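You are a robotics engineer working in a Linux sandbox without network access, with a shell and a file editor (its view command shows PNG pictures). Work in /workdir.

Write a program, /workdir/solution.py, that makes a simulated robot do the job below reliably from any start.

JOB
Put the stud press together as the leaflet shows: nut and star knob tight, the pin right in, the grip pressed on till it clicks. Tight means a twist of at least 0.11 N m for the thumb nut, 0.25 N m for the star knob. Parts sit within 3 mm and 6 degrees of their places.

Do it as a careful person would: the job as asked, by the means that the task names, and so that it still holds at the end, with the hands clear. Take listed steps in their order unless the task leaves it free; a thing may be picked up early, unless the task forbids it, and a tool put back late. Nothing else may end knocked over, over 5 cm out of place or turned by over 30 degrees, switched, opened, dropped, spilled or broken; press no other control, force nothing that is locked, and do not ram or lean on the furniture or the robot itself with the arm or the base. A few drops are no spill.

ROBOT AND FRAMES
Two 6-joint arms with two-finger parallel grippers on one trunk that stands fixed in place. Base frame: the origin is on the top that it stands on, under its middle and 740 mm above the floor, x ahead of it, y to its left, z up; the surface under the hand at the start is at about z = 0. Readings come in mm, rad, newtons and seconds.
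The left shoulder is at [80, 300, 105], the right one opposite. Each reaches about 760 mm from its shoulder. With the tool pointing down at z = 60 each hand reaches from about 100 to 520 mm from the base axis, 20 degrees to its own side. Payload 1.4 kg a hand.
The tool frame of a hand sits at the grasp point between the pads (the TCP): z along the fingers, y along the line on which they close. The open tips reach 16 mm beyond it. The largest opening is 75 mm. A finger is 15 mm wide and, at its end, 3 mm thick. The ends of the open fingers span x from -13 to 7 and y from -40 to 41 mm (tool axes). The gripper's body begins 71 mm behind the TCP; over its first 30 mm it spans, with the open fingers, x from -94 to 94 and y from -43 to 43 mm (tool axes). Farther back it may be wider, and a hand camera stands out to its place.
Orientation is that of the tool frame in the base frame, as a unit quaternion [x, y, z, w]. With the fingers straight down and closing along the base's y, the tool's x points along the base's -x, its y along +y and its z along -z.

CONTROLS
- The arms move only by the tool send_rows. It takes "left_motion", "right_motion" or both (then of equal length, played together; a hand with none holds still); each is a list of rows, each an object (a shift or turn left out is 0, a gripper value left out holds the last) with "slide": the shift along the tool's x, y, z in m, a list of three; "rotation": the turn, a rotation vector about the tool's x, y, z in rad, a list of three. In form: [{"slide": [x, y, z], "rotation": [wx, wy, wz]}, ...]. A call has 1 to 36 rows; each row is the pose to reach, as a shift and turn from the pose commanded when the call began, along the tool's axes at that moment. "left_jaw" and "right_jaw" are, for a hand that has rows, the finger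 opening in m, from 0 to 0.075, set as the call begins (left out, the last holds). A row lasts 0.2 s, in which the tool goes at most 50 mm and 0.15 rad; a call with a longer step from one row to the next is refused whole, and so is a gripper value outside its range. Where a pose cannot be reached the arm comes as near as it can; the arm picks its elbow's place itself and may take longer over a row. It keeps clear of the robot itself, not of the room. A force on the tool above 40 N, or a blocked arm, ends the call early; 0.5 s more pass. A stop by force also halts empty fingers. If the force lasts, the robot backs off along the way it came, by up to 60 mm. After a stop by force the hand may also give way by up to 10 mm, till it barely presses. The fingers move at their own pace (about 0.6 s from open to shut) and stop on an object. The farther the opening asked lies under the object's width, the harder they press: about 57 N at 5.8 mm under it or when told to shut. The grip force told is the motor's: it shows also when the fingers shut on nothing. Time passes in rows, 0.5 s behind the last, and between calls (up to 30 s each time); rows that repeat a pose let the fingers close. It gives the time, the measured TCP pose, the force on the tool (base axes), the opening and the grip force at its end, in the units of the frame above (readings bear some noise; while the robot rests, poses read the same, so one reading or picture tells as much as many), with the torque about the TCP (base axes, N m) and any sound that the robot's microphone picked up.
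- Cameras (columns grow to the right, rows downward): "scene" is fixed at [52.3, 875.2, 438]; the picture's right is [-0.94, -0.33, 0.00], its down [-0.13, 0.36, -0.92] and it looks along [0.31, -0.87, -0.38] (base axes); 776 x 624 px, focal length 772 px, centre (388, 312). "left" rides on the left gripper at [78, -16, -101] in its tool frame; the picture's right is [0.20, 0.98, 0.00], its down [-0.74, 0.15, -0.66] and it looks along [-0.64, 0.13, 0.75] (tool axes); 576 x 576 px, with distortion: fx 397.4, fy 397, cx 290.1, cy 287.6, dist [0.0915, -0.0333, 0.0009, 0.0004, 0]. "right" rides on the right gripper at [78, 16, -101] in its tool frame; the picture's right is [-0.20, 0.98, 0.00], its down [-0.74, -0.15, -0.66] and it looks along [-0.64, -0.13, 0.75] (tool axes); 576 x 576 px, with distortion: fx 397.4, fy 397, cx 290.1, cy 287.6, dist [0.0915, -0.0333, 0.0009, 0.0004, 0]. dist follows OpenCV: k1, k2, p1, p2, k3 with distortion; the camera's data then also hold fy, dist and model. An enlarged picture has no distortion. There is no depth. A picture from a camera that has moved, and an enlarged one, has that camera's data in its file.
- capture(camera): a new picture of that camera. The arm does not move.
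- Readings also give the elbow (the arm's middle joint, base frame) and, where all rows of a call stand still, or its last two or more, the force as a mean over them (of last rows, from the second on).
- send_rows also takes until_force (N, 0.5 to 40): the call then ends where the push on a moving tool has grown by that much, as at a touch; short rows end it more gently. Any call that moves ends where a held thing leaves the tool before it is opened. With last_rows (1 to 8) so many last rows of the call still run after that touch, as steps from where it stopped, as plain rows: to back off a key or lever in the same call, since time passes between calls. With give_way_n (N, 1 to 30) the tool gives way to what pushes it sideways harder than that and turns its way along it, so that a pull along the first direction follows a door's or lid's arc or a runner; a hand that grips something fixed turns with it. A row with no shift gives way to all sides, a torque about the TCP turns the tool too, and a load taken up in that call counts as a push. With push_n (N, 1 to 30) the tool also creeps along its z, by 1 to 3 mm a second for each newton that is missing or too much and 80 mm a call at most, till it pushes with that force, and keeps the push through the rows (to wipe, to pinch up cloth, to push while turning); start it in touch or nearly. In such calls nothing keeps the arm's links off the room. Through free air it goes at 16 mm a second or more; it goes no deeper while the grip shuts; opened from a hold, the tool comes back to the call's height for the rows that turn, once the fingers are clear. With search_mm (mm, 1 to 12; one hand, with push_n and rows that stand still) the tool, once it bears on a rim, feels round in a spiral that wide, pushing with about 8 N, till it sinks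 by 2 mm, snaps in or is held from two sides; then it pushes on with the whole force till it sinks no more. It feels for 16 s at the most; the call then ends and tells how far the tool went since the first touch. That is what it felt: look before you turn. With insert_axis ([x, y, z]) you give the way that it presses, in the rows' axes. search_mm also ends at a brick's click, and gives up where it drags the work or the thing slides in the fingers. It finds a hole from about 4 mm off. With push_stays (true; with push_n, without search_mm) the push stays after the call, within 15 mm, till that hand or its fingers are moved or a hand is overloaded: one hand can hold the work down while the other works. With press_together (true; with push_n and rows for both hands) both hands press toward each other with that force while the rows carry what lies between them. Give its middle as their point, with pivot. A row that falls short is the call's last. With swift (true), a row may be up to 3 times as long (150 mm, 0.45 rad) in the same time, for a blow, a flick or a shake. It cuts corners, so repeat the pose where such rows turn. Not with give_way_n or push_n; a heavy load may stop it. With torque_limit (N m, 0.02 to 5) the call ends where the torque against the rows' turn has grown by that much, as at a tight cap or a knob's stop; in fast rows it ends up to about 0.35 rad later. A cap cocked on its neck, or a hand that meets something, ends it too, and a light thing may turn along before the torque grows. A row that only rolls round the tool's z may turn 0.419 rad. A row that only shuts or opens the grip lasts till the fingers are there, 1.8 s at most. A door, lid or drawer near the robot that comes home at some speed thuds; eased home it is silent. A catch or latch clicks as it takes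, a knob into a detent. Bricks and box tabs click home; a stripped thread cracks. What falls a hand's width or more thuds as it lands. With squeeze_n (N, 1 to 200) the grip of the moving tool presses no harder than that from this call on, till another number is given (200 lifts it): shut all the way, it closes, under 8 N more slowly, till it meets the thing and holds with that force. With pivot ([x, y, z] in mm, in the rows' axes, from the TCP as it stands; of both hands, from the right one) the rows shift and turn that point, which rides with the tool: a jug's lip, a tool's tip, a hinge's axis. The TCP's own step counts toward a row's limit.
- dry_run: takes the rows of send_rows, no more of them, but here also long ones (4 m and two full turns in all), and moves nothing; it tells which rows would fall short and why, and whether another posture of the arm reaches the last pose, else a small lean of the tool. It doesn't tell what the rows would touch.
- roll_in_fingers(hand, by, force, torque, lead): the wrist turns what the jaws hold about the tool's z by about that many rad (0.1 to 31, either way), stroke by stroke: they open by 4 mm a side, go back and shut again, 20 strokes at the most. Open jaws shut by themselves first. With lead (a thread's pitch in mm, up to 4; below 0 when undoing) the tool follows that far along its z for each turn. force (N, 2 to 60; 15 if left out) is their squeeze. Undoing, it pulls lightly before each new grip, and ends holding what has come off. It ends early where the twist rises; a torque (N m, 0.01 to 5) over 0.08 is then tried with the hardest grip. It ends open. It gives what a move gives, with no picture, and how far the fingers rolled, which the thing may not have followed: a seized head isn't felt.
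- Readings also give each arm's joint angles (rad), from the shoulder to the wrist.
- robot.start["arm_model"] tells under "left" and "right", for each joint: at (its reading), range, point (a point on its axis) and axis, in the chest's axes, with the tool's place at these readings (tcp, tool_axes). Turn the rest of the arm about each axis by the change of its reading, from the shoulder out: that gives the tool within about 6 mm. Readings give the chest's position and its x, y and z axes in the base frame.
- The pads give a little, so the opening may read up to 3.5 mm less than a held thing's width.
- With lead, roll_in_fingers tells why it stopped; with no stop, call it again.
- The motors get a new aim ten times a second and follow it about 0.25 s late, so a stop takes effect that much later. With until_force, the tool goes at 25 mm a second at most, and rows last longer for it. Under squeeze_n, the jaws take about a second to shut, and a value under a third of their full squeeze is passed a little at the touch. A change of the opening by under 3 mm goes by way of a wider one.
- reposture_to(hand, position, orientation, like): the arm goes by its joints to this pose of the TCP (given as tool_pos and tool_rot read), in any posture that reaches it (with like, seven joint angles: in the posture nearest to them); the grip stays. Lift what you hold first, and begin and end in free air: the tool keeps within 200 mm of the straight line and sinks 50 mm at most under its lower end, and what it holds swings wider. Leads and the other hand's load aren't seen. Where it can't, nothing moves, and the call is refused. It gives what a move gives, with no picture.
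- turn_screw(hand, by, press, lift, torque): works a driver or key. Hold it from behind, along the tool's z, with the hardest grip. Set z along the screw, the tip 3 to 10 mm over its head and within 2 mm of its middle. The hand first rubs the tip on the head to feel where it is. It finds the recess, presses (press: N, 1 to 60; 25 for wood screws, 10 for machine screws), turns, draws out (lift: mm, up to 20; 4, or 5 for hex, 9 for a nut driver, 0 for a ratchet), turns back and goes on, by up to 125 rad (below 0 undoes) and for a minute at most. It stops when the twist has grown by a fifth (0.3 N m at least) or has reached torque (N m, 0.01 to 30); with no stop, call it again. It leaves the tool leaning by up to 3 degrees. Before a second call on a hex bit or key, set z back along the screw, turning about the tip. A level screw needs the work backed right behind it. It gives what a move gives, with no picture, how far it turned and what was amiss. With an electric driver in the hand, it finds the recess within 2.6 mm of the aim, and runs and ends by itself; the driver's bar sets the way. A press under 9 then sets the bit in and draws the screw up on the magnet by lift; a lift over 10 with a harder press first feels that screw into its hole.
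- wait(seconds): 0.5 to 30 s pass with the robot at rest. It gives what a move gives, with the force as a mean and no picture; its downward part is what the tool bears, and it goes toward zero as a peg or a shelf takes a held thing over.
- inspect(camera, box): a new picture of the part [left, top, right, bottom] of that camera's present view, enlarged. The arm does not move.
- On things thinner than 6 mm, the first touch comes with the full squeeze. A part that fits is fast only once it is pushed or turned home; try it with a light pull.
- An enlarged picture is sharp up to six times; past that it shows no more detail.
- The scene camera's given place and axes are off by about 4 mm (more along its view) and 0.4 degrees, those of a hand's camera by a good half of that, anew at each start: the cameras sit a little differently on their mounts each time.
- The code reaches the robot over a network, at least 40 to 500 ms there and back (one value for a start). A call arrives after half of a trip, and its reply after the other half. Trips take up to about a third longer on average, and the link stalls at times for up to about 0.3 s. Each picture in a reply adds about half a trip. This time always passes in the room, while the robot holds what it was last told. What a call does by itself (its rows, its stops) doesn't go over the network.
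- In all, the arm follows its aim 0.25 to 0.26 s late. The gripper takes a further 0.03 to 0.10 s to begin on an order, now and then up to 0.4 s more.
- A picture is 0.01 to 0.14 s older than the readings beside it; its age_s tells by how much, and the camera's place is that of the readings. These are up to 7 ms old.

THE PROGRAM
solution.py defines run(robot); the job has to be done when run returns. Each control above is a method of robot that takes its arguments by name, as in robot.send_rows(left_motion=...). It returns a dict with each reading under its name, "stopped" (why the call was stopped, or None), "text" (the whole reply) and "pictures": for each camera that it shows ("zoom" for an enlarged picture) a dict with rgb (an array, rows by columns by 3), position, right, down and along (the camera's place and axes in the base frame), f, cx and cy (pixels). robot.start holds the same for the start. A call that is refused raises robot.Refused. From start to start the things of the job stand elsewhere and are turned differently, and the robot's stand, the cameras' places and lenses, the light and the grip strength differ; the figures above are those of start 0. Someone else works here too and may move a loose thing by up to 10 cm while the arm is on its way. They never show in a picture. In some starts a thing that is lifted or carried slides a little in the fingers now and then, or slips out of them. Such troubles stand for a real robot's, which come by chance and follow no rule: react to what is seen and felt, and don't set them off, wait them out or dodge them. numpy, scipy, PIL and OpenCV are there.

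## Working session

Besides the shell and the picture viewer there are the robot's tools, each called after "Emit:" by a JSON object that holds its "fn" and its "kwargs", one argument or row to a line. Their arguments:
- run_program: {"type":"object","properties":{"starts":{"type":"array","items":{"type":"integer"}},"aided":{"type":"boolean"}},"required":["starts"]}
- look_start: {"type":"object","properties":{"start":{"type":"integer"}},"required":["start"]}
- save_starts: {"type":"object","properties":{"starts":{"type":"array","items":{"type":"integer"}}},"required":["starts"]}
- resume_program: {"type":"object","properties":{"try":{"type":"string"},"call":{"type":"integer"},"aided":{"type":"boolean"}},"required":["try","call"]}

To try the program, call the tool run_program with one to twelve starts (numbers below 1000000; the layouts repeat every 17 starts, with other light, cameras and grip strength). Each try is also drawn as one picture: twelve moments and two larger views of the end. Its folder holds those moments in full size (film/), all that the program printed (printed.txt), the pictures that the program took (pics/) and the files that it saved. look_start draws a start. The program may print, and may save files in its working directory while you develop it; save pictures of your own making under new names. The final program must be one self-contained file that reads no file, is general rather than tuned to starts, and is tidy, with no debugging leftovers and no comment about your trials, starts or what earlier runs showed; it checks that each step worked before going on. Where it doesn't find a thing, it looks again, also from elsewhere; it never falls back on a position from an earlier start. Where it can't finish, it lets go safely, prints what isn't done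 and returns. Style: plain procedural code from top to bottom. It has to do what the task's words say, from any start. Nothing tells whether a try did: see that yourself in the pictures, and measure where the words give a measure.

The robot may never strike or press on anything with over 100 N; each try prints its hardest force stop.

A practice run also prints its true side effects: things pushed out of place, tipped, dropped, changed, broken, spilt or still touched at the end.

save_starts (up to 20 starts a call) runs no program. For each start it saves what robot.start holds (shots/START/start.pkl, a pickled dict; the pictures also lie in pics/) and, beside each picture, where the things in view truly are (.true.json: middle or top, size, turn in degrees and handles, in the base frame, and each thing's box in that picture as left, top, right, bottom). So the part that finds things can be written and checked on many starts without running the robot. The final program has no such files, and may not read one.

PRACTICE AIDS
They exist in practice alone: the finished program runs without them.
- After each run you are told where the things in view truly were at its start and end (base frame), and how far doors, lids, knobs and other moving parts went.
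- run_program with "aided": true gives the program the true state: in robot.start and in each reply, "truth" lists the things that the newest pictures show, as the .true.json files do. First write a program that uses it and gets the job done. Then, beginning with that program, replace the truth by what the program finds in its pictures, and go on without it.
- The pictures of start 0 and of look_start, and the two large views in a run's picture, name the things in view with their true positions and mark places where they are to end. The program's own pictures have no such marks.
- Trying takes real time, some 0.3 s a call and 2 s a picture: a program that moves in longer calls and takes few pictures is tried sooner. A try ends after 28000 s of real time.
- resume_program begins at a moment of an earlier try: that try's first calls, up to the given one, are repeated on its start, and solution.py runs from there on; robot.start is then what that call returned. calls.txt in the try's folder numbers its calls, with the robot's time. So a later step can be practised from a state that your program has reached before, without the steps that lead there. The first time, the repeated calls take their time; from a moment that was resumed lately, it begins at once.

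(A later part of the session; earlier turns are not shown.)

Emit:
{"fn": "run_program", "kwargs": {
  "starts": [85,88,91,93,97,98,99,100]
}}

```text
start 85: the program ran to its end; ended at 2427 s after 966 calls; force stops 0; side effects: none; picture: runs/027_start85/film.png
truly, at the start (base frame, mm): lower die middle [425.0, 359.0, 37.0], turned -81.0 degrees; edge guide middle [337.0, 425.0, 10.0], turned -94.0 degrees; press head middle [447.0, -68.0, 48.0], turned -49.0 degrees; return spring middle [338.0, 317.0, 13.0], turned -55.0 degrees; press ram middle [432.0, 314.0, 58.0], turned -81.0 degrees; press lever middle [257.0, -181.0, 16.0], turned 9.0 degrees; pivot pin middle [469.0, 104.0, 22.0], turned -27.0 degrees; thumb nut middle [336.0, 230.0, 12.0], turned 84.0 degrees; star knob middle [219.0, 165.0, 13.0], turned 68.0 degrees; parts block middle [432.0, 314.0, 18.0], turned -81.0 degrees; lever rest middle [283.0, -167.0, 9.0], turned -81.0 degrees; letter s type middle [375.0, 583.0, 24.0], turned -90.0 degrees; press leaflet middle [630.0, 71.0, 133.0], turned -91.0 degrees; figure four type middle [375.0, 625.0, 24.0], turned 90.0 degrees; type stick middle [375.0, 625.0, 9.0], turned -90.0 degrees; letter l type middle [280.0, 625.0, 24.0], turned -90.0 degrees
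truly, at the end (base frame, mm): lower die middle [350.0, 52.0, 25.0], turned 161.0 degrees; edge guide middle [351.0, 94.0, 34.0], turned -91.0 degrees; press head middle [350.0, 98.0, 153.0], turned -90.0 degrees; return spring middle [350.0, 53.0, 158.0], turned 25.0 degrees; press ram middle [349.0, 53.0, 125.0], turned -91.0 degrees; press lever middle [349.0, 14.0, 198.0], turned -90.0 degrees; pivot pin middle [345.0, 88.0, 190.0], turned -90.0 degrees; thumb nut middle [350.0, 97.0, 40.0], turned -64.0 degrees; star knob middle [349.0, 141.0, 157.0], turned 131.0 degrees; lever grip middle [349.0, -68.0, 211.0], turned 1.0 degrees; lever rest middle [281.0, -167.0, 9.0], turned -80.0 degrees; parts block middle [432.0, 314.0, 18.0], turned -82.0 degrees; letter s type middle [375.0, 583.0, 24.0], turned -90.0 degrees; letter l type middle [280.0, 625.0, 24.0], turned -90.0 degrees; type stick middle [280.0, 625.0, 9.0], turned -90.0 degrees; figure four type middle [375.0, 625.0, 24.0], turned 90.0 degrees
Trouble: the grip is no longer where it was
The press is put together.

start 88: the program ran to its end; ended at 2851 s after 1085 calls; force stops 0; side effects: none; picture: runs/027_start88/film.png
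truly, at the start (base frame, mm): edge guide middle [175.0, 147.0, 10.0], turned -109.0 degrees; press head middle [232.0, -164.0, 48.0], turned 107.0 degrees; return spring middle [341.0, 248.0, 13.0], turned 108.0 degrees; press ram middle [289.0, 74.0, 58.0], turned -103.0 degrees; press lever middle [193.0, -389.0, 16.0], turned 28.0 degrees; pivot pin middle [231.0, 48.0, 6.0], turned 63.0 degrees; thumb nut middle [110.0, -110.0, 12.0], turned -19.0 degrees; star knob middle [175.0, 9.0, 13.0], turned 17.0 degrees; lever grip middle [239.0, -353.0, 23.0], turned 28.0 degrees; letter s type middle [325.0, 383.0, 24.0], turned -90.0 degrees; figure four type middle [325.0, 425.0, 24.0], turned 90.0 degrees; type stick middle [325.0, 425.0, 9.0], turned -90.0 degrees; lever rest middle [212.0, -368.0, 9.0], turned -62.0 degrees; type stick middle [230.0, 425.0, 9.0], turned -90.0 degrees; parts block middle [289.0, 74.0, 18.0], turned -103.0 degrees; press leaflet middle [552.0, 0.0, 133.0], turned -95.0 degrees
truly, at the end (base frame, mm): lower die middle [300.0, -148.0, 25.0], turned -150.0 degrees; edge guide middle [299.0, -106.0, 34.0], turned -90.0 degrees; press head middle [300.0, -102.0, 153.0], turned -90.0 degrees; return spring middle [300.0, -147.0, 158.0], turned 111.0 degrees; press ram middle [300.0, -147.0, 125.0], turned -115.0 degrees; press lever middle [301.0, -186.0, 198.0], turned -89.0 degrees; pivot pin middle [295.0, -112.0, 190.0], turned 90.0 degrees; thumb nut middle [300.0, -103.0, 40.0], turned 49.0 degrees; star knob middle [301.0, -59.0, 157.0], turned 51.0 degrees; lever grip middle [303.0, -268.0, 211.0], turned 1.0 degrees; lever rest middle [213.0, -367.0, 9.0], turned -62.0 degrees; letter s type middle [325.0, 383.0,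 24.0], turned -90.0 degrees; type stick middle [230.0, 425.0, 9.0], turned -90.0 degrees; figure four type middle [325.0, 425.0, 24.0], turned 90.0 degrees; type stick middle [325.0, 425.0, 9.0], turned -90.0 degrees; parts block middle [289.0, 74.0, 18.0], turned -103.0 degrees
Trouble: the spring does not sit right
The press is put together.

start 91: the program ran to its end; ended at 2438 s after 988 calls; force stops 0; side effects: none; picture: runs/027_start91/film.png
truly, at the start (base frame, mm): lower die middle [365.0, 117.0, 37.0], turned -106.0 degrees; edge guide middle [347.0, -102.0, 10.0], turned -33.0 degrees; press head middle [99.0, -133.0, 48.0], turned -17.0 degrees; return spring middle [200.0, 258.0, 13.0], turned -113.0 degrees; press ram middle [353.0, 74.0, 58.0], turned -106.0 degrees; press lever middle [262.0, -284.0, 16.0], turned 33.0 degrees; pivot pin middle [159.0, -17.0, 22.0], turned -2.0 degrees; thumb nut middle [6.0, 122.0, 12.0], turned 99.0 degrees; star knob middle [95.0, -55.0, 13.0], turned 23.0 degrees; lever grip middle [305.0, -245.0, 23.0], turned 33.0 degrees; lever rest middle [279.0, -261.0, 9.0], turned -57.0 degrees; letter s type middle [275.0, 433.0, 24.0], turned -90.0 degrees; figure four type middle [275.0, 475.0, 24.0], turned 90.0 degrees; type stick middle [275.0, 475.0, 9.0], turned -90.0 degrees; parts block middle [353.0, 74.0, 18.0], turned -106.0 degrees; press leaflet middle [523.0, -71.0, 133.0], turned -91.0 degrees
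truly, at the end (base frame, mm): edge guide middle [250.0, -56.0, 34.0], turned -87.0 degrees; press head middle [250.0, -52.0, 153.0], turned -90.0 degrees; return spring middle [250.0, -97.0, 158.0], turned -168.0 degrees; press ram middle [250.0, -97.0, 125.0], turned -143.0 degrees; press lever middle [250.0, -135.0, 198.0], turned -90.0 degrees; pivot pin middle [246.0, -61.0, 190.0], turned -91.0 degrees; thumb nut middle [250.0, -53.0, 40.0], turned -166.0 degrees; star knob middle [249.0, -9.0, 157.0], turned 125.0 degrees; lever grip middle [249.0, -218.0, 211.0], turned -5.0 degrees; lever rest middle [280.0, -261.0, 9.0], turned -57.0 degrees; letter s type middle [275.0, 433.0, 24.0], turned -90.0 degrees; letter l type middle [180.0, 475.0, 24.0], turned -90.0 degrees; figure four type middle [275.0, 475.0, 24.0], turned 90.0 degrees; type stick middle [180.0, 475.0, 9.0], turned -90.0 degrees; type stick middle [275.0, 475.0, 9.0], turned -90.0 degrees; letter z type middle [180.0, 517.0, 24.0], turned -90.0 degrees
The press is put together.

start 93: the program ran to its end; ended at 2598 s after 1048 calls; force stops 0; side effects: none; picture: runs/027_start93/film.png
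truly, at the start (base frame, mm): lower die middle [425.0, 276.0, 37.0], turned -95.0 degrees; edge guide middle [472.0, 387.0, 10.0], turned -152.0 degrees; press head middle [333.0, -248.0, 48.0], turned 143.0 degrees; return spring middle [228.0, 34.0, 13.0], turned 40.0 degrees; press ram middle [421.0, 231.0, 58.0], turned -95.0 degrees; press lever middle [121.0, -113.0, 16.0], turned 14.0 degrees; pivot pin middle [388.0, 194.0, 28.0], turned -106.0 degrees; thumb nut middle [175.0, 258.0, 12.0], turned -51.0 degrees; star knob middle [190.0, 133.0, 13.0], turned 161.0 degrees; lever grip middle [174.0, -90.0, 23.0], turned 14.0 degrees; parts block middle [421.0, 231.0, 18.0], turned -95.0 degrees; press leaflet middle [577.0, 116.0, 133.0], turned -92.0 degrees; lever rest middle [145.0, -97.0, 9.0], turned -76.0 degrees
truly, at the end (base frame, mm): lower die middle [300.0, 52.0, 25.0], turned 123.0 degrees; edge guide middle [301.0, 95.0, 34.0], turned -90.0 degrees; press head middle [300.0, 98.0, 153.0], turned -90.0 degrees; return spring middle [299.0, 53.0, 158.0], turned 125.0 degrees; press ram middle [299.0, 53.0, 125.0], turned -87.0 degrees; press lever middle [300.0, 14.0, 198.0], turned -90.0 degrees; pivot pin middle [295.0, 88.0, 190.0], turned 90.0 degrees; thumb nut middle [300.0, 97.0, 40.0], turned -160.0 degrees; star knob middle [299.0, 138.0, 157.0], turned -125.0 degrees; lever grip middle [301.0, -68.0, 211.0], turned -8.0 degrees; parts block middle [420.0, 230.0, 18.0], turned -95.0 degrees; lever rest middle [145.0, -97.0, 9.0], turned -76.0 degrees; press leaflet middle [577.0, 116.0, 133.0], turned -92.0 degrees
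Trouble: the knob is no longer where it was
The press is put together.

start 97: the program ran to its end; ended at 2516 s after 1046 calls; force stops 1, the hardest at 40 N; side effects: none; picture: runs/027_start97/film.png
truly, at the start (base frame, mm): lower die middle [286.0, 119.0, 37.0], turned -63.0 degrees; edge guide middle [448.0, 52.0, 10.0], turned 31.0 degrees; press head middle [437.0, -218.0, 48.0], turned 159.0 degrees; return spring middle [334.0, -283.0, 13.0], turned -42.0 degrees; press ram middle [306.0, 79.0, 58.0], turned -63.0 degrees; press lever middle [217.0, -329.0, 16.0], turned 36.0 degrees; pivot pin middle [326.0, 39.0, 28.0], turned -63.0 degrees; thumb nut middle [106.0, -73.0, 12.0], turned -53.0 degrees; star knob middle [260.0, -111.0, 13.0], turned 151.0 degrees; lever grip middle [257.0, -287.0, 23.0], turned 36.0 degrees; letter s type middle [375.0, 383.0, 24.0], turned -90.0 degrees; figure four type middle [375.0, 425.0, 24.0], turned 90.0 degrees; type stick middle [375.0, 425.0, 9.0], turned -90.0 degrees; lever rest middle [233.0, -305.0, 9.0], turned -54.0 degrees; parts block middle [306.0, 79.0, 18.0], turned -63.0 degrees; press leaflet middle [629.0, -130.0, 133.0], turned -90.0 degrees
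truly, at the end (base frame, mm): lower die middle [350.0, -148.0, 25.0], turned -147.0 degrees; edge guide middle [350.0, -105.0, 34.0], turned -88.0 degrees; press head middle [351.0, -102.0, 153.0], turned -89.0 degrees; return spring middle [352.0, -148.0, 158.0], turned 61.0 degrees; press ram middle [351.0, -148.0, 125.0], turned -43.0 degrees; press lever middle [351.0, -186.0, 198.0], turned -89.0 degrees; pivot pin middle [347.0, -112.0, 190.0], turned -89.0 degrees; thumb nut middle [350.0, -103.0, 40.0], turned -164.0 degrees; star knob middle [349.0, -58.0, 157.0], turned 117.0 degrees; lever grip middle [352.0, -269.0, 211.0], turned -8.0 degrees; lever rest middle [233.0, -306.0, 9.0], turned -53.0 degrees; letter s type middle [375.0, 383.0, 24.0], turned -90.0 degrees; type stick middle [375.0, 425.0, 9.0], turned -90.0 degrees; parts block middle [306.0, 79.0, 18.0], turned -64.0 degrees
Trouble: the left arm fell short: stopped in row 8 (left hand): the force on the tool passed its limit at 40 N (the readings are from after the stop); the commanded pose is now the measured one
The press is put together.

start 98: the program ran to its end; ended at 3005 s after 1075 calls; force stops 0; side effects: none; picture: runs/027_start98/film.png
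truly, at the start (base frame, mm): lower die middle [377.0, 140.0, 37.0], turned -88.0 degrees; edge guide middle [217.0, 290.0, 10.0], turned 2.0 degrees; press head middle [138.0, -62.0, 48.0], turned 11.0 degrees; return spring middle [266.0, -177.0, 13.0], turned -131.0 degrees; press ram middle [379.0, 95.0, 58.0], turned -88.0 degrees; press lever middle [187.0, -301.0, 16.0], turned 30.0 degrees; pivot pin middle [331.0, -2.0, 22.0], turned 133.0 degrees; thumb nut middle [166.0, 189.0, 12.0], turned 155.0 degrees; star knob middle [162.0, 42.0, 13.0], turned 1.0 degrees; lever grip middle [232.0, -264.0, 23.0], turned 30.0 degrees; letter s type middle [275.0, 433.0, 24.0], turned -90.0 degrees; lever rest middle [206.0, -279.0, 9.0], turned -60.0 degrees; parts block middle [379.0, 95.0, 18.0], turned -88.0 degrees; type stick middle [275.0, 475.0, 9.0], turned -90.0 degrees; press leaflet middle [531.0, -66.0, 133.0], turned -90.0 degrees; letter l type middle [180.0, 475.0, 24.0], turned -90.0 degrees
truly, at the end (base frame, mm): lower die middle [250.0, -98.0, 25.0], turned -132.0 degrees; edge guide middle [250.0, -55.0, 34.0], turned -90.0 degrees; press head middle [250.0, -52.0, 153.0], turned -90.0 degrees; return spring middle [250.0, -98.0, 158.0], turned -149.0 degrees; press ram middle [250.0, -98.0, 125.0], turned -35.0 degrees; press lever middle [249.0, -136.0, 198.0], turned -90.0 degrees; pivot pin middle [245.0, -62.0, 190.0], turned 90.0 degrees; thumb nut middle [250.0, -53.0, 40.0], turned -9.0 degrees; star knob middle [251.0, -8.0, 157.0], turned 59.0 degrees; lever grip middle [249.0, -219.0, 211.0], turned -4.0 degrees; lever rest middle [206.0, -279.0, 9.0], turned -60.0 degrees; letter s type middle [275.0, 433.0, 24.0], turned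 -90.0 degrees; letter l type middle [180.0, 475.0, 24.0], turned -90.0 degrees; type stick middle [180.0, 475.0, 9.0], turned -90.0 degrees; type stick middle [275.0, 475.0, 9.0], turned -90.0 degrees; parts block middle [379.0, 94.0, 18.0], turned -88.0 degrees
Trouble: the spring is no longer where it was
The press is put together.

start 99: the program crashed; ended at 1901 s after 748 calls; force stops 0; side effects: press lever is still touched; picture: runs/027_start99/film.png
truly, at the start (base frame, mm): lower die middle [270.0, 163.0, 37.0], turned -84.0 degrees; edge guide middle [273.0, -175.0, 10.0], turned 2.0 degrees; press head middle [449.0, -277.0, 48.0], turned 149.0 degrees; return spring middle [455.0, -191.0, 13.0], turned -113.0 degrees; press ram middle [275.0, 118.0, 58.0], turned -84.0 degrees; press lever middle [180.0, -281.0, 16.0], turned 11.0 degrees; pivot pin middle [369.0, 46.0, 22.0], turned 149.0 degrees; thumb nut middle [116.0, 95.0, 12.0], turned -30.0 degrees; star knob middle [155.0, 38.0, 13.0], turned 149.0 degrees; lever grip middle [235.0, -260.0, 23.0], turned 11.0 degrees; letter s type middle [375.0, 433.0, 24.0], turned -90.0 degrees; type stick middle [375.0, 475.0, 9.0], turned -90.0 degrees; letter l type middle [280.0, 475.0, 24.0], turned -90.0 degrees; lever rest middle [206.0, -266.0, 9.0], turned -79.0 degrees; parts block middle [275.0, 118.0, 18.0], turned -84.0 degrees; type stick middle [280.0, 475.0, 9.0], turned -90.0 degrees
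truly, at the end (base frame, mm): lower die middle [350.0, -98.0, 25.0], turned -18.0 degrees; edge guide middle [350.0, -56.0, 34.0], turned -91.0 degrees; press head middle [350.0, -52.0, 153.0], turned -90.0 degrees; return spring middle [350.0, -98.0, 158.0], turned -127.0 degrees; press ram middle [350.0, -97.0, 125.0], turned -93.0 degrees; press lever middle [350.0, -135.0, 227.0], turned -109.0 degrees; pivot pin middle [274.0, -134.0, 6.0], turned -55.0 degrees; thumb nut middle [350.0, -53.0, 40.0], turned -88.0 degrees; star knob middle [349.0, -12.0, 158.0], turned -121.0 degrees; lever grip middle [235.0, -260.0, 23.0], turned 11.0 degrees; parts block middle [275.0, 117.0, 18.0], turned -84.0 degrees; lever rest middle [206.0, -266.0, 9.0], turned -79.0 degrees; press leaflet middle [629.0, -80.0, 133.0], turned -90.0 degrees; letter s type middle [375.0, 433.0, 24.0], turned -90.0 degrees; letter l type middle [280.0, 475.0, 24.0], turned -90.0 degrees; figure four type middle [375.0, 475.0, 24.0], turned 90.0 degrees
Trouble: the pin slipped out of the fingers
Trouble: the left arm fell short: stopped in row 1 (left hand): the held thing left the tool; the commanded pose is now the measured one
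Traceback (most recent call last):
  File "solution.py", line 2590, in run
    if not attempt(cell, actions.get(thing.name, fit_part), thing):
           ~~~~~~~^^^^^^^^^^^^^^^^^^^^^^^^^^^^^^^^^^^^^^^^^^^^^^^^
  File "solution.py", line 2569, in attempt
    action(cell, *arguments)
    ~~~~~~^^^^^^^^^^^^^^^^^^
  File "solution.py", line 2436, in fit_lever
    fetch(cell, pin)
    ~~~~~^^^^^^^^^^^
  File "solution.py", line 1999, in fetch
    plan = make_plan(cell, thing, 0)
  File "solution.py", line 1784, in make_plan
    grasps, places = thing.grasps, free_places(cell, thing, count)
                                   ~~~~~~~~~~~^^^^^^^^^^^^^^^^^^^^
  File "solution.py", line 1752, in free_places
    now = thing.pose[2, :3] if len(thing.turns) == 1 else thing.pose[2, 2] * Z
                                                          ~~~~~~~~~~^^^^^^
TypeError: 'NoneType' object is not subscriptable

start 100: the program ran to its end; ended at 2755 s after 1041 calls; force stops 0; side effects: none; picture: runs/027_start100/film.png
truly, at the start (base frame, mm): lower die middle [271.0, 187.0, 37.0], turned -60.0 degrees; edge guide middle [424.0, -139.0, 10.0], turned -148.0 degrees; press head middle [201.0, -163.0, 48.0], turned 92.0 degrees; return spring middle [534.0, 136.0, 13.0], turned 109.0 degrees; press ram middle [293.0, 148.0, 58.0], turned -60.0 degrees; press lever middle [343.0, -271.0, 16.0], turned 3.0 degrees; pivot pin middle [442.0, 9.0, 22.0], turned 71.0 degrees; thumb nut middle [173.0, 58.0, 12.0], turned 19.0 degrees; star knob middle [270.0, -112.0, 13.0], turned -21.0 degrees; lever grip middle [400.0, -258.0, 23.0], turned 3.0 degrees; lever rest middle [370.0, -260.0, 9.0], turned -87.0 degrees; letter s type middle [375.0, 433.0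, 24.0], turned -90.0 degrees; parts block middle [293.0, 148.0, 18.0], turned -60.0 degrees; type stick middle [375.0, 475.0, 9.0], turned -90.0 degrees; type stick middle [280.0, 475.0, 9.0], turned -90.0 degrees; letter t type middle [375.0, 517.0, 24.0], turned -90.0 degrees
truly, at the end (base frame, mm): lower die middle [350.0, -98.0, 25.0], turned -12.0 degrees; edge guide middle [350.0, -56.0, 34.0], turned -92.0 degrees; press head middle [350.0, -52.0, 153.0], turned -90.0 degrees; return spring middle [350.0, -98.0, 158.0], turned 142.0 degrees; press ram middle [349.0, -98.0, 125.0], turned -89.0 degrees; press lever middle [349.0, -136.0, 198.0], turned -91.0 degrees; pivot pin middle [345.0, -62.0, 190.0], turned 90.0 degrees; thumb nut middle [350.0, -53.0, 40.0], turned 36.0 degrees; star knob middle [352.0, -10.0, 157.0], turned -9.0 degrees; lever grip middle [348.0, -218.0, 211.0], turned -1.0 degrees; lever rest middle [372.0, -259.0, 9.0], turned -87.0 degrees; parts block middle [293.0, 148.0, 18.0], turned -60.0 degrees; type stick middle [280.0, 475.0, 9.0], turned -90.0 degrees; letter s type middle [375.0, 433.0, 24.0], turned -90.0 degrees; letter z type middle [280.0, 517.0, 24.0], turned -90.0 degrees; figure four type middle [375.0, 475.0, 24.0], turned 90.0 degrees
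The press is put together.
```

```bash
cd /workdir && ls src && ls -d runs/* 2>/dev/null | tail -12; ls; grep -n "def " src/1*.py | head -100
```

```text
01_geometry.py
02_arm.py
03_motion.py
04_pictures.py
05_shapes.py
06_parts.py
07_fitting.py
08_travel.py
09_finding.py
10_looking.py
11_planning.py
12_handling.py
13_assembling.py
14_job.py
runs/026_start81
runs/026_start82
runs/026_start83
runs/026_start84
runs/027_start100
runs/027_start85
runs/027_start88
runs/027_start91
runs/027_start93
runs/027_start97
runs/027_start98
runs/027_start99
build.py
pics
runs
shots
solution.py
src
start0
w
src/10_looking.py:12:def look(cell, arm, points=None):
src/10_looking.py:29:def viewpoint(cell, arm, points, screens, dislike):
src/10_looking.py:57:def go_and_see(cell, arm, points, screens, dislike):
src/10_looking.py:68:def unlike(taken):
src/10_looking.py:73:def nearer_first(cell, place):
src/10_looking.py:77:def look_round(cell, things, outline, count, first=None, across=()):
src/10_looking.py:91:def screens_for(cell, things):
src/10_looking.py:95:def outline_of(thing):
src/10_looking.py:99:def sample_points(thing):
src/10_looking.py:105:def survey(cell):
src/10_looking.py:121:def search(cell, views, wanted):
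src/10_looking.py:131:def close_guesses(cell, thing):
src/10_looking.py:148:def best_lookalike(cell, thing, place, sights):
src/10_looking.py:158:def look_closely(cell, thing):
src/10_looking.py:179:def locate(cell, thing):
src/11_planning.py:3:def new_step(title, host, seat, way, depth, hands=HANDS, caught=2.5, short=0.0, push=6.0, twist=0.0, pitch=0.0):
src/11_planning.py:34:def seat_of(cell, thing):
src/11_planning.py:41:def off_seat(cell, thing):
src/11_planning.py:49:def on_press(cell, thing):
src/11_planning.py:57:def lift_for(cell, thing):
src/11_planning.py:66:def handling_costs(cell, arm, space, tools, gaps, lead, weight=0.0):
src/11_planning.py:89:def seat_options(cell, arm, thing, grasps):
src/11_planning.py:110:def lying_options(cell, arm, thing, grasps, places, lead):
src/11_planning.py:126:def steady(shape, rest):
src/11_planning.py:132:def free_places(cell, thing, count):
src/11_planning.py:148:def side_by_side(cell, giver, thing, given):
src/11_planning.py:150:    def balls(arm, grasps, gaps):
src/11_planning.py:163:def make_plan(cell, thing, count):
src/11_planning.py:185:def meeting_pose(cell, giver, grasp, width):
src/12_handling.py:4:def measure_grasp(cell, arm, views):
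src/12_handling.py:18:def take_hold(cell, arm, thing, grasp, width):
src/12_handling.py:44:def back_off(cell, arm, gap):
src/12_handling.py:51:def pick_up(cell, arm, thing, tool, width):
src/12_handling.py:64:def put_down(cell, arm, tool):
src/12_handling.py:78:def hand_over(cell, giver, place, grasp, width):
src/12_handling.py:91:def fingertip_poses(point, way, count):
src/12_handling.py:97:def useful_shoves(cell, thing, arms):
src/12_handling.py:108:def shove_free(cell, thing):
src/12_handling.py:136:def holder_of(cell, thing):
src/12_handling.py:140:def present_grasp(arm):
src/12_handling.py:144:def best_pick(cell, thing, plan):
src/12_handling.py:155:def best_carry(cell, arm, plan, haste):
src/12_handling.py:174:def fetch(cell, thing):
src/12_handling.py:201:def set_aside(cell, arm):
src/13_assembling.py:7:def anchor(cell, view, host):
src/13_assembling.py:30:def agree_with(cell, views, host):
src/13_assembling.py:40:def seat_views(cell, thing, arms, middle, reach=42.0):
src/13_assembling.py:47:def post_watcher(cell, arm, thing):
src/13_assembling.py:64:def tool_at(cell, arm, out):
src/13_assembling.py:72:def line_up(cell, arm, lookers, out, within, free):
src/13_assembling.py:90:def feel_round(cell, arm, goal, way, push):
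src/13_assembling.py:97:def feed_in(cell, arm, lookers, mouth):
src/13_assembling.py:123:def bring_to_press(cell, arm, tool):
src/13_assembling.py:137:def insert(cell, arm, lookers):
src/13_assembling.py:151:def fetch_and_insert(cell, thing):
src/13_assembling.py:160:def inspect_seat(cell, thing, lookers):
src/13_assembling.py:172:def sits(cell, thing, within=None):
src/13_assembling.py:183:def stroke_gap(thing):
src/13_assembling.py:187:def stroke_ends(cell, arm, thing):
src/13_assembling.py:197:def screw_on(cell, arm, lookers):
src/13_assembling.py:206:    def sweep(start, end, waits, **options):
src/13_assembling.py:235:def push_home(cell, thing, push):
src/13_assembling.py:255:def press_in(cell, thing, within):
src/13_assembling.py:279:def take_in_place(cell, thing):
src/13_assembling.py:297:def in_place(cell, thing, within=None):
src/13_assembling.py:305:def confirm(cell, thing, lookers):
src/13_assembling.py:312:def leave_in_place(cell, arm, thing, lookers):
src/13_assembling.py:317:def fit_part(cell, thing):
src/13_assembling.py:325:def fit_ram(cell, ram):
src/13_assembling.py:339:def fit_threaded(cell, thing):
src/13_assembling.py:351:def remeasure(cell, thing):
src/13_assembling.py:364:def fit_knob(cell, knob):
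src/13_assembling.py:369:def fit_spring(cell, spring):
src/13_assembling.py:374:def reserve_room(cell):
src/13_assembling.py:388:def fit_lever(cell, lever):
src/13_assembling.py:408:def fit_pin(cell, pin):
src/13_assembling.py:425:def lead_by_grip(cell, arm, tool, width, angles):
src/13_assembling.py:439:def set_straight(cell):
src/13_assembling.py:456:def fit_grip(cell, grip):
src/14_job.py:6:def new_cell(robot):
src/14_job.py:17:def unfold(cell):
src/14_job.py:24:def get_bearings(cell, base):
src/14_job.py:39:def clear_up(cell, empty_hands):
src/14_job.py:55:def attempt(cell, action, *arguments, tries=1):
src/14_job.py:67:def run(robot):
```

```bash
cd /workdir && cat src/11_planning.py src/12_handling.py
```

```text
# ---------------------------------------------------------------- the steps, and choosing grasps for them

def new_step(title, host, seat, way, depth, hands=HANDS, caught=2.5, short=0.0, push=6.0, twist=0.0, pitch=0.0):
    """A part's place on its host and the way out of it.

    Along that way it first meets the press at depth, counts as caught from there on, and is let go so far short.
    Then come the hardest push and, for a thread, the twist to tighten it with and its pitch.
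    """
    return Record(**locals())


STEPS = {
    "die": new_step("the lower die in the base", "base", pose([BORE_X, 0, BED - 10]), Z, 10),
    "guide": new_step("the edge guide on its stud", "base", pose([STUD_X, 0, BED]), Z, 13, caught=1.3),
    "nut": new_step("the thumb nut tight", "base", pose([STUD_X, 0, BED + 4]), Z, 9,
                    caught=7.0, push=3, twist=0.2, pitch=1.0),
    "head": new_step("the head on the column", "base", pose([0, 0, SHOULDER]), Z, 38.5, push=9),
    "knob": new_step("the star knob tight", "base", pose([0, 0, SHOULDER + HEAD_HEIGHT]), Z, 10,
                     caught=8.2, push=3, twist=0.35, pitch=1.25),
    "spring": new_step("the spring over the bore", "head", pose([BORE_X, 0, HEAD_HEIGHT]), Z, 0),
    "ram": new_step("the ram through the spring", "head", pose([BORE_X, 0, HEAD_HEIGHT - 74]), Z, 100),
    "lever": new_step("the lever in its fork", "head", pose([PIVOT_X, 0, PIVOT_Z]) @ turn(Y, -11.5 * DEG), Z, 24,
                      ["right"], caught=4.0, push=1.5),
    "pin": new_step("the pin right in", "head", pose([PIVOT_X, 17.5, PIVOT_Z]) @ turn(X, np.pi / 2), -Y, 30,
                    ["left"], caught=9.0, short=5.0, push=13),
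    "grip": new_step("the grip clicked on", "lever", pose([COLLAR, 0, 0]) @ turn(Y, np.pi / 2), X, 41.7,
                     caught=18.0, push=30),
}
HOVER, BACK = 18.0, 36.0
SPARE, LEAVE = 14.0, 8.0
REGRASP_COST = 3.0


def seat_of(cell, thing):
    """A part's place and the way out of it, in the base frame."""
    step = STEPS[thing.name]
    host = cell.things[step.host].pose
    return host @ step.seat @ thing.spin, host[:3, :3] @ step.way


def off_seat(cell, thing):
    """How far a part is out of its place along the way, how far beside that line, and by what angle it is askew."""
    seat, way = seat_of(cell, thing)
    miss = difference(thing.pose, seat)
    askew = norm(miss[3:]) if len(thing.turns) == 1 else angle_between(thing.pose[:3, 2], seat[:3, 2])
    return miss[:3] @ way, norm(np.cross(miss[:3], way)), askew


def on_press(cell, thing):
    """Whether a part is in its place or on its way into it."""
    if not thing.handled or not cell.things[STEPS[thing.name].host].fitted:
        return False
    out, beside, askew = off_seat(cell, thing)
    return -20 < out < STEPS[thing.name].depth + 5 and beside < 10 and askew < 0.5


def lift_for(cell, thing):
    """The shift that frees a lying part of the press, its holder or its neighbours."""
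    if on_press(cell, thing):
        return seat_of(cell, thing)[1] * (STEPS[thing.name].depth + HOVER - off_seat(cell, thing)[0])
    low, block = apply(thing.pose, thing.shape.corners)[:, 2].min(), cell.things["block"].pose
    by_block = block is not None and norm((block - thing.pose)[:2, 3]) < 90
    return Z * (max(52 - low, 25) if by_block else 30)


def handling_costs(cell, arm, space, tools, gaps, lead, weight=0.0):
    """What it costs to take or leave a part with each of these tool poses; infinite where it can't be done.

    The open hand comes and goes along its own axis, the shut one along the lead.
    """
    flat, gaps = tools.reshape(-1, 4, 4), np.broadcast_to(gaps, tools.shape[:-2]).ravel()
    costs = np.full(len(flat), np.inf)
    left = np.flatnonzero(apply(flat, box((-94, 8), (-43, 43), [-70]))[..., 2].min(axis=1) > 8)
    room, free = np.full(len(flat), np.inf), np.full(len(flat), np.inf)
    stages = [flat, flat @ pose(-BACK * Z), shifted(flat, lead)]
    for stage in stages:
        joints = joints_for(arm, stage[left])
        room[left] = np.minimum(room[left], joint_room(joints))
        left = left[(room[left] > 0.025) & (droop(joints, weight) < MOST_DROOP)]
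    for stage, extra in zip(stages, (0, 2, 1)):
        for first in range(0, len(left), 300):
            rows = left[first:first + 300]
            free[rows] = np.minimum(free[rows], clearance(cell, space, arm, joints_for(arm, stage[rows]), gaps[rows]) - extra)
        left = left[free[left] > -1.5]
    costs[left] = np.interp(free[left], [-1.5, 0.5, 6], [6, 1.4, 0]) + np.interp(room[left], [0.025, 0.07, 0.25], [5, 1.1, 0])
    return costs.reshape(tools.shape[:-2])


def seat_options(cell, arm, thing, grasps):
    """For each grasp and each way that the part may be turned in its place: the cost of fitting it, and the tool pose.

    The fingers had best point along the way in, and the camera should look past the part.
    """
    step, (seat, way) = STEPS[thing.name], seat_of(cell, thing)
    turns = turn(Z, np.arange(0, 360, 15) * DEG) if step.twist else thing.turns
    tools = seat @ turns @ inverse(grasps.poses)[:, None]
    costs = np.full(tools.shape[:2], np.inf)
    if arm.name in step.hands:
        space = surroundings(cell, arm, [thing.name], True, cell.arms[OTHER[arm.name]].reserved)
        costs = handling_costs(cell, arm, space, shifted(tools, way * step.short), grasps.widths[:, None] + LEAVE,
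                               way * (step.depth + HOVER - step.short), thing.weight)
    if step.twist:
        sums = np.cumsum([np.roll(costs, k, axis=1) for k in range(9)], axis=0)
        costs = np.min([sums[k] / (k + 1) + 8 / k - 1 for k in range(2, 9)], axis=0)
    to_camera = (tools @ arm.mount)[..., :3, 3] - apply(seat, thing.shape.middle)
    costs += np.interp(angle_between(to_camera, way), [0.2, 0.45], [3, 0])
    return costs + grasps.costs[:, None] + (1.5 if step.twist else 0.8) * angle_between(tools[..., :3, 2], -way) ** 2, tools


def lying_options(cell, arm, thing, grasps, places, lead):
    """For each lying pose and grasp: the cost of taking or leaving the part, turned in the best way, and the tool pose."""
    turns, closing = thing.turns, grasps.poses[0, 1]
    if len(turns) == ROUND:
        places = places @ turn(Z, np.arctan2(places[:, 2, 1], places[:, 2, 0]) - np.arctan2(closing[1], closing[0]))
        turns = turns[::2] if len(places) * len(grasps.costs) > 500 else turns
    tools = places[:, None, None] @ turns @ inverse(grasps.poses)[:, None]
    level = abs(tools[..., 2, 1]) < 0.55
    gaps, costs = np.broadcast_to(grasps.widths[:, None] + SPARE, level.shape), np.full(level.shape, np.inf)
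    space = surroundings(cell, arm, [thing.name], alone=True)
    costs[level] = handling_costs(cell, arm, space, tools[level], gaps[level], lead, thing.weight)
    costs += 6 * tools[..., 2, 1] ** 2 + 0.3 * angle_between(tools[..., :3, 2], -Z) ** 2 + 0.5 * grasps.costs[:, None]
    best = costs.argmin(axis=2)
    return costs.min(axis=2), tools[*np.indices(best.shape), best]


def steady(shape, rest):
    """Whether a shape that is set down in this pose is safe from toppling."""
    corners = apply(rest, shape.corners)
    return apply(rest, shape.middle)[2] < 4.5 * norm(corners[corners[:, 2] < 0.3, :2]).max()


def free_places(cell, thing, count):
    """Poses in which the part could be put down on an empty stretch of the bench."""
    others = [apply(other.pose, other.shape.skin) for other in standing_things(cell, [thing.name])]
    taken = cKDTree(np.concatenate([cell.clutter, *others])[:, :2])
    now = thing.pose[2, :3] if len(thing.turns) == 1 else thing.pose[2, 2] * Z
    odds = np.array([3.0 if rest[2, 2] > 0.99 or rest[2, :3] @ now > 0.95 else 1.0 for rest in thing.rests])
    odds, places = odds * [steady(thing.shape, rest) for rest in thing.rests], []
    for k in RANDOM.choice(len(odds), count, p=odds / odds.sum()):
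        spots = RANDOM.uniform([170, -400], [480, 400], (40, 2))
        room = np.minimum(taken.query(spots)[0] - thing.shape.radius, 65)
        best = np.argmax(room - 0.06 * abs(spots[:, 1]))
        if room[best] > 15:
            places.append(pose([*spots[best], 0]) @ turn(Z, RANDOM.uniform(0, 2 * np.pi)) @ thing.rests[k])
    return np.array(places).reshape(-1, 4, 4)


def side_by_side(cell, giver, thing, given):
    """The cost of passing a part from each of the given grasps to each grasp of the other hand, and the latter turned best."""
    def balls(arm, grasps, gaps):
        pieces = hand_pieces(cell, arm, inverse(grasps), gaps)
        return np.concatenate([placed_balls(frames, shape.balls[::2]) for shape, frames in pieces], axis=-2)

    taken = thing.grasps.poses[:, None] @ thing.turns[::6 if len(thing.turns) == ROUND else 1]
    theirs, room = balls(cell.arms[OTHER[giver.name]], taken, thing.grasps.widths[:, None] + LEAVE), []
    for own in balls(giver, given.poses, given.widths + 0.5 * LEAVE):
        away, nearest = cKDTree(own[:, :3]).query(theirs[..., :3], distance_upper_bound=70)
        room.append((away - np.r_[own[:, 3], 0][nearest] - theirs[..., 3]).min(axis=-1))
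    costs = np.interp(np.max(room, axis=2), [3, 6, 13], [4, 2, 0], left=np.inf)
    return costs + REGRASP_COST, taken[np.arange(len(taken)), np.argmax(room[0], axis=1)]


def make_plan(cell, thing, count):
    """For each hand and grasp, the cost of getting the part from there to its place.

    On the way it may be put down in so many trial places and, if it is long or these are many, be handed over.
    """
    grasps, places = thing.grasps, free_places(cell, thing, count)
    values = {arm.name: seat_options(cell, arm, thing, grasps)[0].min(axis=1) for arm in cell.arms.values()}
    lying = {arm.name: lying_options(cell, arm, thing, grasps, places, 30 * Z)[0]
             + (np.inf if arm.holds and arm.holds is not thing else 0) for arm in cell.arms.values()}
    passing = (thing.shape.radius > 85 or count > 50) and all(arm.holds is thing or not arm.holds for arm in cell.arms.values())
    if passing and thing.pairs is None:
        thing.pairs = side_by_side(cell, cell.arms["left"], thing, grasps)[0]
    for _ in range(4):
        onward = REGRASP_COST + np.minimum(*[(lying[hand] + values[hand]).min(axis=1) for hand in HANDS])
        for hand in HANDS:
            values[hand] = np.minimum(values[hand], (lying[hand] + onward[:, None]).min(axis=0, initial=np.inf))
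            if passing:
                passed = (thing.pairs if hand == "left" else thing.pairs.T) + values[OTHER[hand]]
                values[hand] = np.minimum(values[hand], passed.min(axis=1) + grasps.costs)
    return Record(values=values, places=places, onward=onward, passing=passing)


def meeting_pose(cell, giver, grasp, width):
    """A pose of the held part, high in the air, at which the other hand can take it with this grasp; or None."""
    taker, count = cell.arms[OTHER[giver.name]], 6000
    places = pose(RANDOM.uniform([220, -200, 150], [450, 200, 380], (count, 3)), Rotation.random(count, RANDOM).as_matrix())
    places = places @ pose(-giver.holds.shape.middle)
    stages, room = pose(np.outer([0, -BACK], Z)), np.full(count, np.inf)
    for arm, held in ((giver, giver.grasp), (taker, grasp)):
        for stage in stages:
            joints = joints_for(arm, places @ inverse(held) @ stage)
            room = np.minimum(room, joint_room(joints) * (droop(joints, giver.holds.weight) < MOST_DROOP))
            places, room = places[room > 0.1], room[room > 0.1]
    spaces = [surroundings(cell, arm, [giver.holds.name], alone=True) for arm in (giver, taker)]
    for place in places[np.argsort(-room)][:60]:
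        giving = joints_for(giver, place @ inverse(giver.grasp) @ stages)
        taking = joints_for(taker, place @ inverse(grasp) @ stages)
        between = new_space(np.zeros((1, 3)), arm_balls(cell, giver, giving, giver.width + LEAVE).reshape(-1, 4), cell.walls)
        if (clearance(cell, spaces[0], giver, giving, 75.0, load_of(giver)).min() > 21
                and clearance(cell, spaces[1], taker, taking, 75.0).min() > 21
                and clearance(cell, between, taker, taking, width + LEAVE).min() > 1.5):
            return place
    return None
# ---------------------------------------------------------------- taking, passing on and putting down


def measure_grasp(cell, arm, views):
    """Finds how the part lies in the fingers; it may have slid or swung between the pads."""
    thing, axes = arm.holds, arm.tool[:3, :3]
    sights = sights_of(cell, thing, views)
    shifts, swings = ([2, 1, 2], [0.3, 4, 0.3]) if len(views) > 1 else ([1, 0.1, 1], [0.05, 3, 0.05])
    swings = axes * swings * DEG
    spread = np.block([[axes * shifts, np.cross(swings.T, (thing.pose - arm.tool)[:3, 3]).T], [np.zeros((3, 3)), swings]])
    match, place = refit(thing, sights, spread)
    log('  grasp', thing.name, len(views), 'match', match, difference(inverse(arm.tool) @ place, arm.grasp) / [1, 1, 1, DEG, DEG, DEG], 'gap', arm.gap)  #DEV
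    show(cell, 'grasp', sights, thing, place)  #DEV
    if match > 0.25:
        arm.grasp, thing.pose = inverse(arm.tool) @ place, place


def take_hold(cell, arm, thing, grasp, width):
    """From in front of a part: makes sure that it is still there, goes in and shuts the fingers on it.

    Gives the pose in which it was seen.
    """
    giver = cell.arms[OTHER[arm.name]]
    settle(cell, arm, thing.pose @ inverse(grasp) @ pose(-BACK * Z), 1.5)
    views = [look(cell, each, outline_of(thing)) for each in (arm, giver) if each is arm or each.holds is thing]
    sights = sights_of(cell, thing, views)
    place = refit(thing, sights, loose(2, 1) if len(views) > 1 else loose(2, 1, 0.02, 0.01))[1]
    match, length = edge_match(thing.shape, place, sights)
    log('  hover', thing.name, arm.name, 'match', match, length, difference(place, thing.pose) / [1, 1, 1, DEG, DEG, DEG])  #DEV
    show(cell, 'hover', sights, thing, place)  #DEV
    if match < 0.38 - 0.02 * thing.failures and length > 15:
        raise Trouble(f"the {thing.name} is no longer where it was")
    settle(cell, arm, place @ inverse(grasp) @ pose(-2 * Z), 1.0, 3)
    slide(cell, arm, place @ inverse(grasp))
    jaws(cell, arm, 0)
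    log('  shut', arm.gap, 'of', width, arm.squeeze, difference(arm.tool, place @ inverse(grasp)) / [1, 1, 1, DEG, DEG, DEG])  #DEV
    if not max(width - 6, 0.1 * width) < arm.gap < width + 3:
        back_off(cell, arm, width + SPARE)
        raise Trouble(f"the fingers missed the {thing.name}")
    arm.holds, arm.grasp, arm.width = thing, grasp, width
    return place


def back_off(cell, arm, gap):
    """Lets go and draws the hand back along its axis."""
    let_go(cell, arm, gap)
    slide(cell, arm, arm.tool @ pose(-BACK * Z))
    arm.came.append(arm.meant)


def pick_up(cell, arm, thing, tool, width):
    lift = lift_for(cell, thing)
    park(cell, cell.arms[OTHER[arm.name]])
    travel(cell, arm, joints_for(arm, tool @ pose(-BACK * Z)), width + SPARE)
    thing.checked, thing.handled = False, True
    take_hold(cell, arm, thing, inverse(tool) @ thing.pose, width)
    goal = shifted(arm.tool, lift)
    slide(cell, arm, goal, 3.0)
    arm.came.append(arm.meant)
    settle(cell, arm, goal, 3.0)
    measure_grasp(cell, arm, [look(cell, arm, outline_of(thing))])


def put_down(cell, arm, tool):
    """Sets the held part on the bench, with the hand in about this pose."""
    place = tool @ arm.grasp
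    park(cell, cell.arms[OTHER[arm.name]])
    travel(cell, arm, joints_for(arm, shifted(tool, 30 * Z)))
    settle(cell, arm, shifted(tool, 20 * Z), 1.5)
    measure_grasp(cell, arm, [look(cell, arm, outline_of(arm.holds))])
    settle(cell, arm, shifted(place, 5 * Z) @ inverse(arm.grasp), 1.0)
    slide(cell, arm, shifted(place, -2 * Z) @ inverse(arm.grasp), 1.5)
    thing = arm.holds
    back_off(cell, arm, arm.width + SPARE)
    thing.pose = place


def hand_over(cell, giver, place, grasp, width):
    taker, thing = cell.arms[OTHER[giver.name]], giver.holds
    park(cell, taker)
    travel(cell, giver, joints_for(giver, place @ inverse(giver.grasp)))
    measure_grasp(cell, giver, [look(cell, giver, outline_of(thing))])
    settle(cell, giver, place @ inverse(giver.grasp), 2.0)
    travel(cell, taker, joints_for(taker, thing.pose @ inverse(grasp) @ pose(-BACK * Z)), width + SPARE)
    take_hold(cell, taker, thing, grasp, width)
    taker.came.append(taker.meant)
    back_off(cell, giver, giver.width + LEAVE)
    measure_grasp(cell, taker, [look(cell, arm, outline_of(thing)) for arm in (taker, giver)])


def fingertip_poses(point, way, count):
    """Tool poses that have the shut fingertips at a point, and that point more or less along the way."""
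    axes = Rotation.random(count, RANDOM).as_matrix()
    return pose(point, axes[axes[:, :, 2] @ way > 0.4]) @ pose([-1.5, 0, -16])


def useful_shoves(cell, thing, arms):
    """Level shifts for which a lying part has room and after which it can be picked up, with their costs, best first."""
    others, core = standing_things(cell, [thing.name]), apply(thing.pose, thing.shape.core[:100])
    shoves = rot(np.outer(RANDOM.uniform(0, 2 * np.pi, 90), Z)) @ X * RANDOM.uniform(20, 50 + thing.shape.radius, (90, 1))
    shoves = shoves[[unexplained(others, np.linspace(core, core + shove, 8).reshape(-1, 3), 0.1).mean() > 0.97
                     for shove in shoves]]
    costs = np.min([lying_options(cell, arm, thing, thing.grasps, shifted(thing.pose, 0.7 * shoves), 30 * Z)[0]
                    for arm in arms], axis=(0, 2)) + 0.03 * norm(shoves)
    return [(costs[k], shoves[k]) for k in np.argsort(costs) if np.isfinite(costs[k])]


def shove_free(cell, thing):
    """Pushes a part that the fingers cannot get round to where they can, with the shut fingertips."""
    arms, best = [arm for arm in cell.arms.values() if not arm.holds], (np.inf,)
    middle, skin = apply(thing.pose, thing.shape.middle), apply(thing.pose, thing.shape.skin)
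    spaces = {arm.name: [surroundings(cell, arm, without, alone=True) for without in ([], [thing.name])] for arm in arms}
    for cost, shove in useful_shoves(cell, thing, arms):
        way = unit(shove)
        behind = ((skin - middle) @ way)[abs((skin - middle) @ np.cross(way, Z)) < 6].min() - 9
        tools = fingertip_poses([*(middle + behind * way)[:2], max(skin[:, 2].min(), 0) + 4.5], -Z, 700)
        for arm in arms if cost < best[0] - 2 else []:
            with_it, without_it = spaces[arm.name]
            costs = (cost + handling_costs(cell, arm, with_it, tools, 0.0, 30 * Z) + tools[:, 2, 2] + 1
                     + handling_costs(cell, arm, without_it, shifted(tools, shove), 0.0, -shove / 2))
            if costs.min() < best[0]:
                best = (costs.min(), arm, tools[costs.argmin()], shove)
    if np.isinf(best[0]):
        raise Trouble(f"the {thing.name} cannot be reached")
    _, arm, tool, shove = best
    log(' shove', thing.name, best[0], arm.name, shove, tool[:3, 2])  #DEV
    park(cell, cell.arms[OTHER[arm.name]])
    travel(cell, arm, joints_for(arm, tool @ pose(-BACK * Z)), 1.0)
    thing.pose, thing.checked, thing.handled = shifted(thing.pose, shove - 5 * unit(shove)), False, True
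    settle(cell, arm, tool @ pose(-BACK * Z), 1.5)
    settle(cell, arm, tool, 1.5, 2)
    slide(cell, arm, shifted(tool, shove), 1.5)
    back_off(cell, arm, 1.0)


def holder_of(cell, thing):
    return next((arm for arm in cell.arms.values() if arm.holds is thing), None)


def present_grasp(arm):
    return Record(poses=arm.grasp[None], widths=np.array([arm.width]), costs=np.zeros(1))


def best_pick(cell, thing, plan):
    """The cheapest way to pick a lying part up: its cost, the move and the move's arguments."""
    options = []
    for arm in cell.arms.values():
        if not arm.holds:
            costs, tools = lying_options(cell, arm, thing, thing.grasps, thing.pose[None], lift_for(cell, thing))
            k = np.argmin(costs[0] + plan.values[arm.name])
            options.append((costs[0, k] + plan.values[arm.name][k], pick_up, (arm, thing, tools[0, k], thing.grasps.widths[k])))
    return min(options, key=lambda option: option[0])


def best_carry(cell, arm, plan, haste):
    """The cheapest thing to do with a held part: its cost, the move (None: fit it) and the move's arguments."""
    thing, held = arm.holds, present_grasp(arm)
    costs, tools = seat_options(cell, arm, thing, held)
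    options = [(costs.min() - haste, None, (arm, tools[0, costs.argmin()]))]
    if len(plan.places):
        costs, tools = lying_options(cell, arm, thing, held, plan.places, 30 * Z)
        k = np.argmin(costs[:, 0] + plan.onward)
        options.append((costs[k, 0] + plan.onward[k], put_down, (arm, tools[k, 0])))
    if plan.passing:
        costs, grasps = side_by_side(cell, arm, thing, held)
        values = costs[0] + plan.values[OTHER[arm.name]]
        for k in np.argsort(values)[:40]:
            grasp, width, least = grasps[k], thing.grasps.widths[k], min(option[0] for option in options)
            if values[k] < least and (place := meeting_pose(cell, arm, grasp, width)) is not None:
                options.append((values[k], hand_over, (arm, place, grasp, width)))
    return min(options, key=lambda option: option[0])


def fetch(cell, thing):
    """Gets a part into a grasp in which it can be fitted. Gives the arm, and the tool's pose with the part in place."""
    plan = make_plan(cell, thing, 0)
    for moves in range(12):
        arm = holder_of(cell, thing)
        if not arm:
            locate(cell, thing)
        for count in (24, 90, None):
            cost, move, arguments = best_carry(cell, arm, plan, 0.7 * moves) if arm else best_pick(cell, thing, plan)
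            bearable = np.inf if len(plan.places) > 24 else 16 if len(plan.places) else 11 if plan.passing else 7
            if count is None or cost < bearable:
                break
            plan = make_plan(cell, thing, count)
        log(' plan', thing.name, cost, move and move.__name__, arguments[0].name, len(plan.places))  #DEV
        if np.isinf(cost) and np.isinf(list(plan.values.values())).all():
            break
        if np.isinf(cost) and arm:
            set_aside(cell, arm)
        elif np.isinf(cost):
            shove_free(cell, thing)
        elif move is None:
            return arguments
        else:
            move(cell, *arguments)
    raise Trouble(f"no way was found to get the {thing.name} to its place")


def set_aside(cell, arm):
    """Puts what a hand holds on a free place of the bench, on an edge if it cannot be laid flat."""
    for tilt in (0.0, 0.2, 0.6):
        places = free_places(cell, arm.holds, 400)
        places = nudged(places, RANDOM.normal(size=(len(places), 6)) * [0, 0, 0, tilt, tilt, 0])
        places[:, 2, 3] -= apply(places, arm.holds.shape.corners)[..., 2].min(axis=1)
        costs, tools = lying_options(cell, arm, arm.holds, present_grasp(arm), places, 30 * Z)
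        if np.isfinite(costs.min(initial=np.inf)):
            return put_down(cell, arm, tools[costs.argmin(), 0])
    raise Trouble(f"there is no place to put the {arm.holds.name} down")
```

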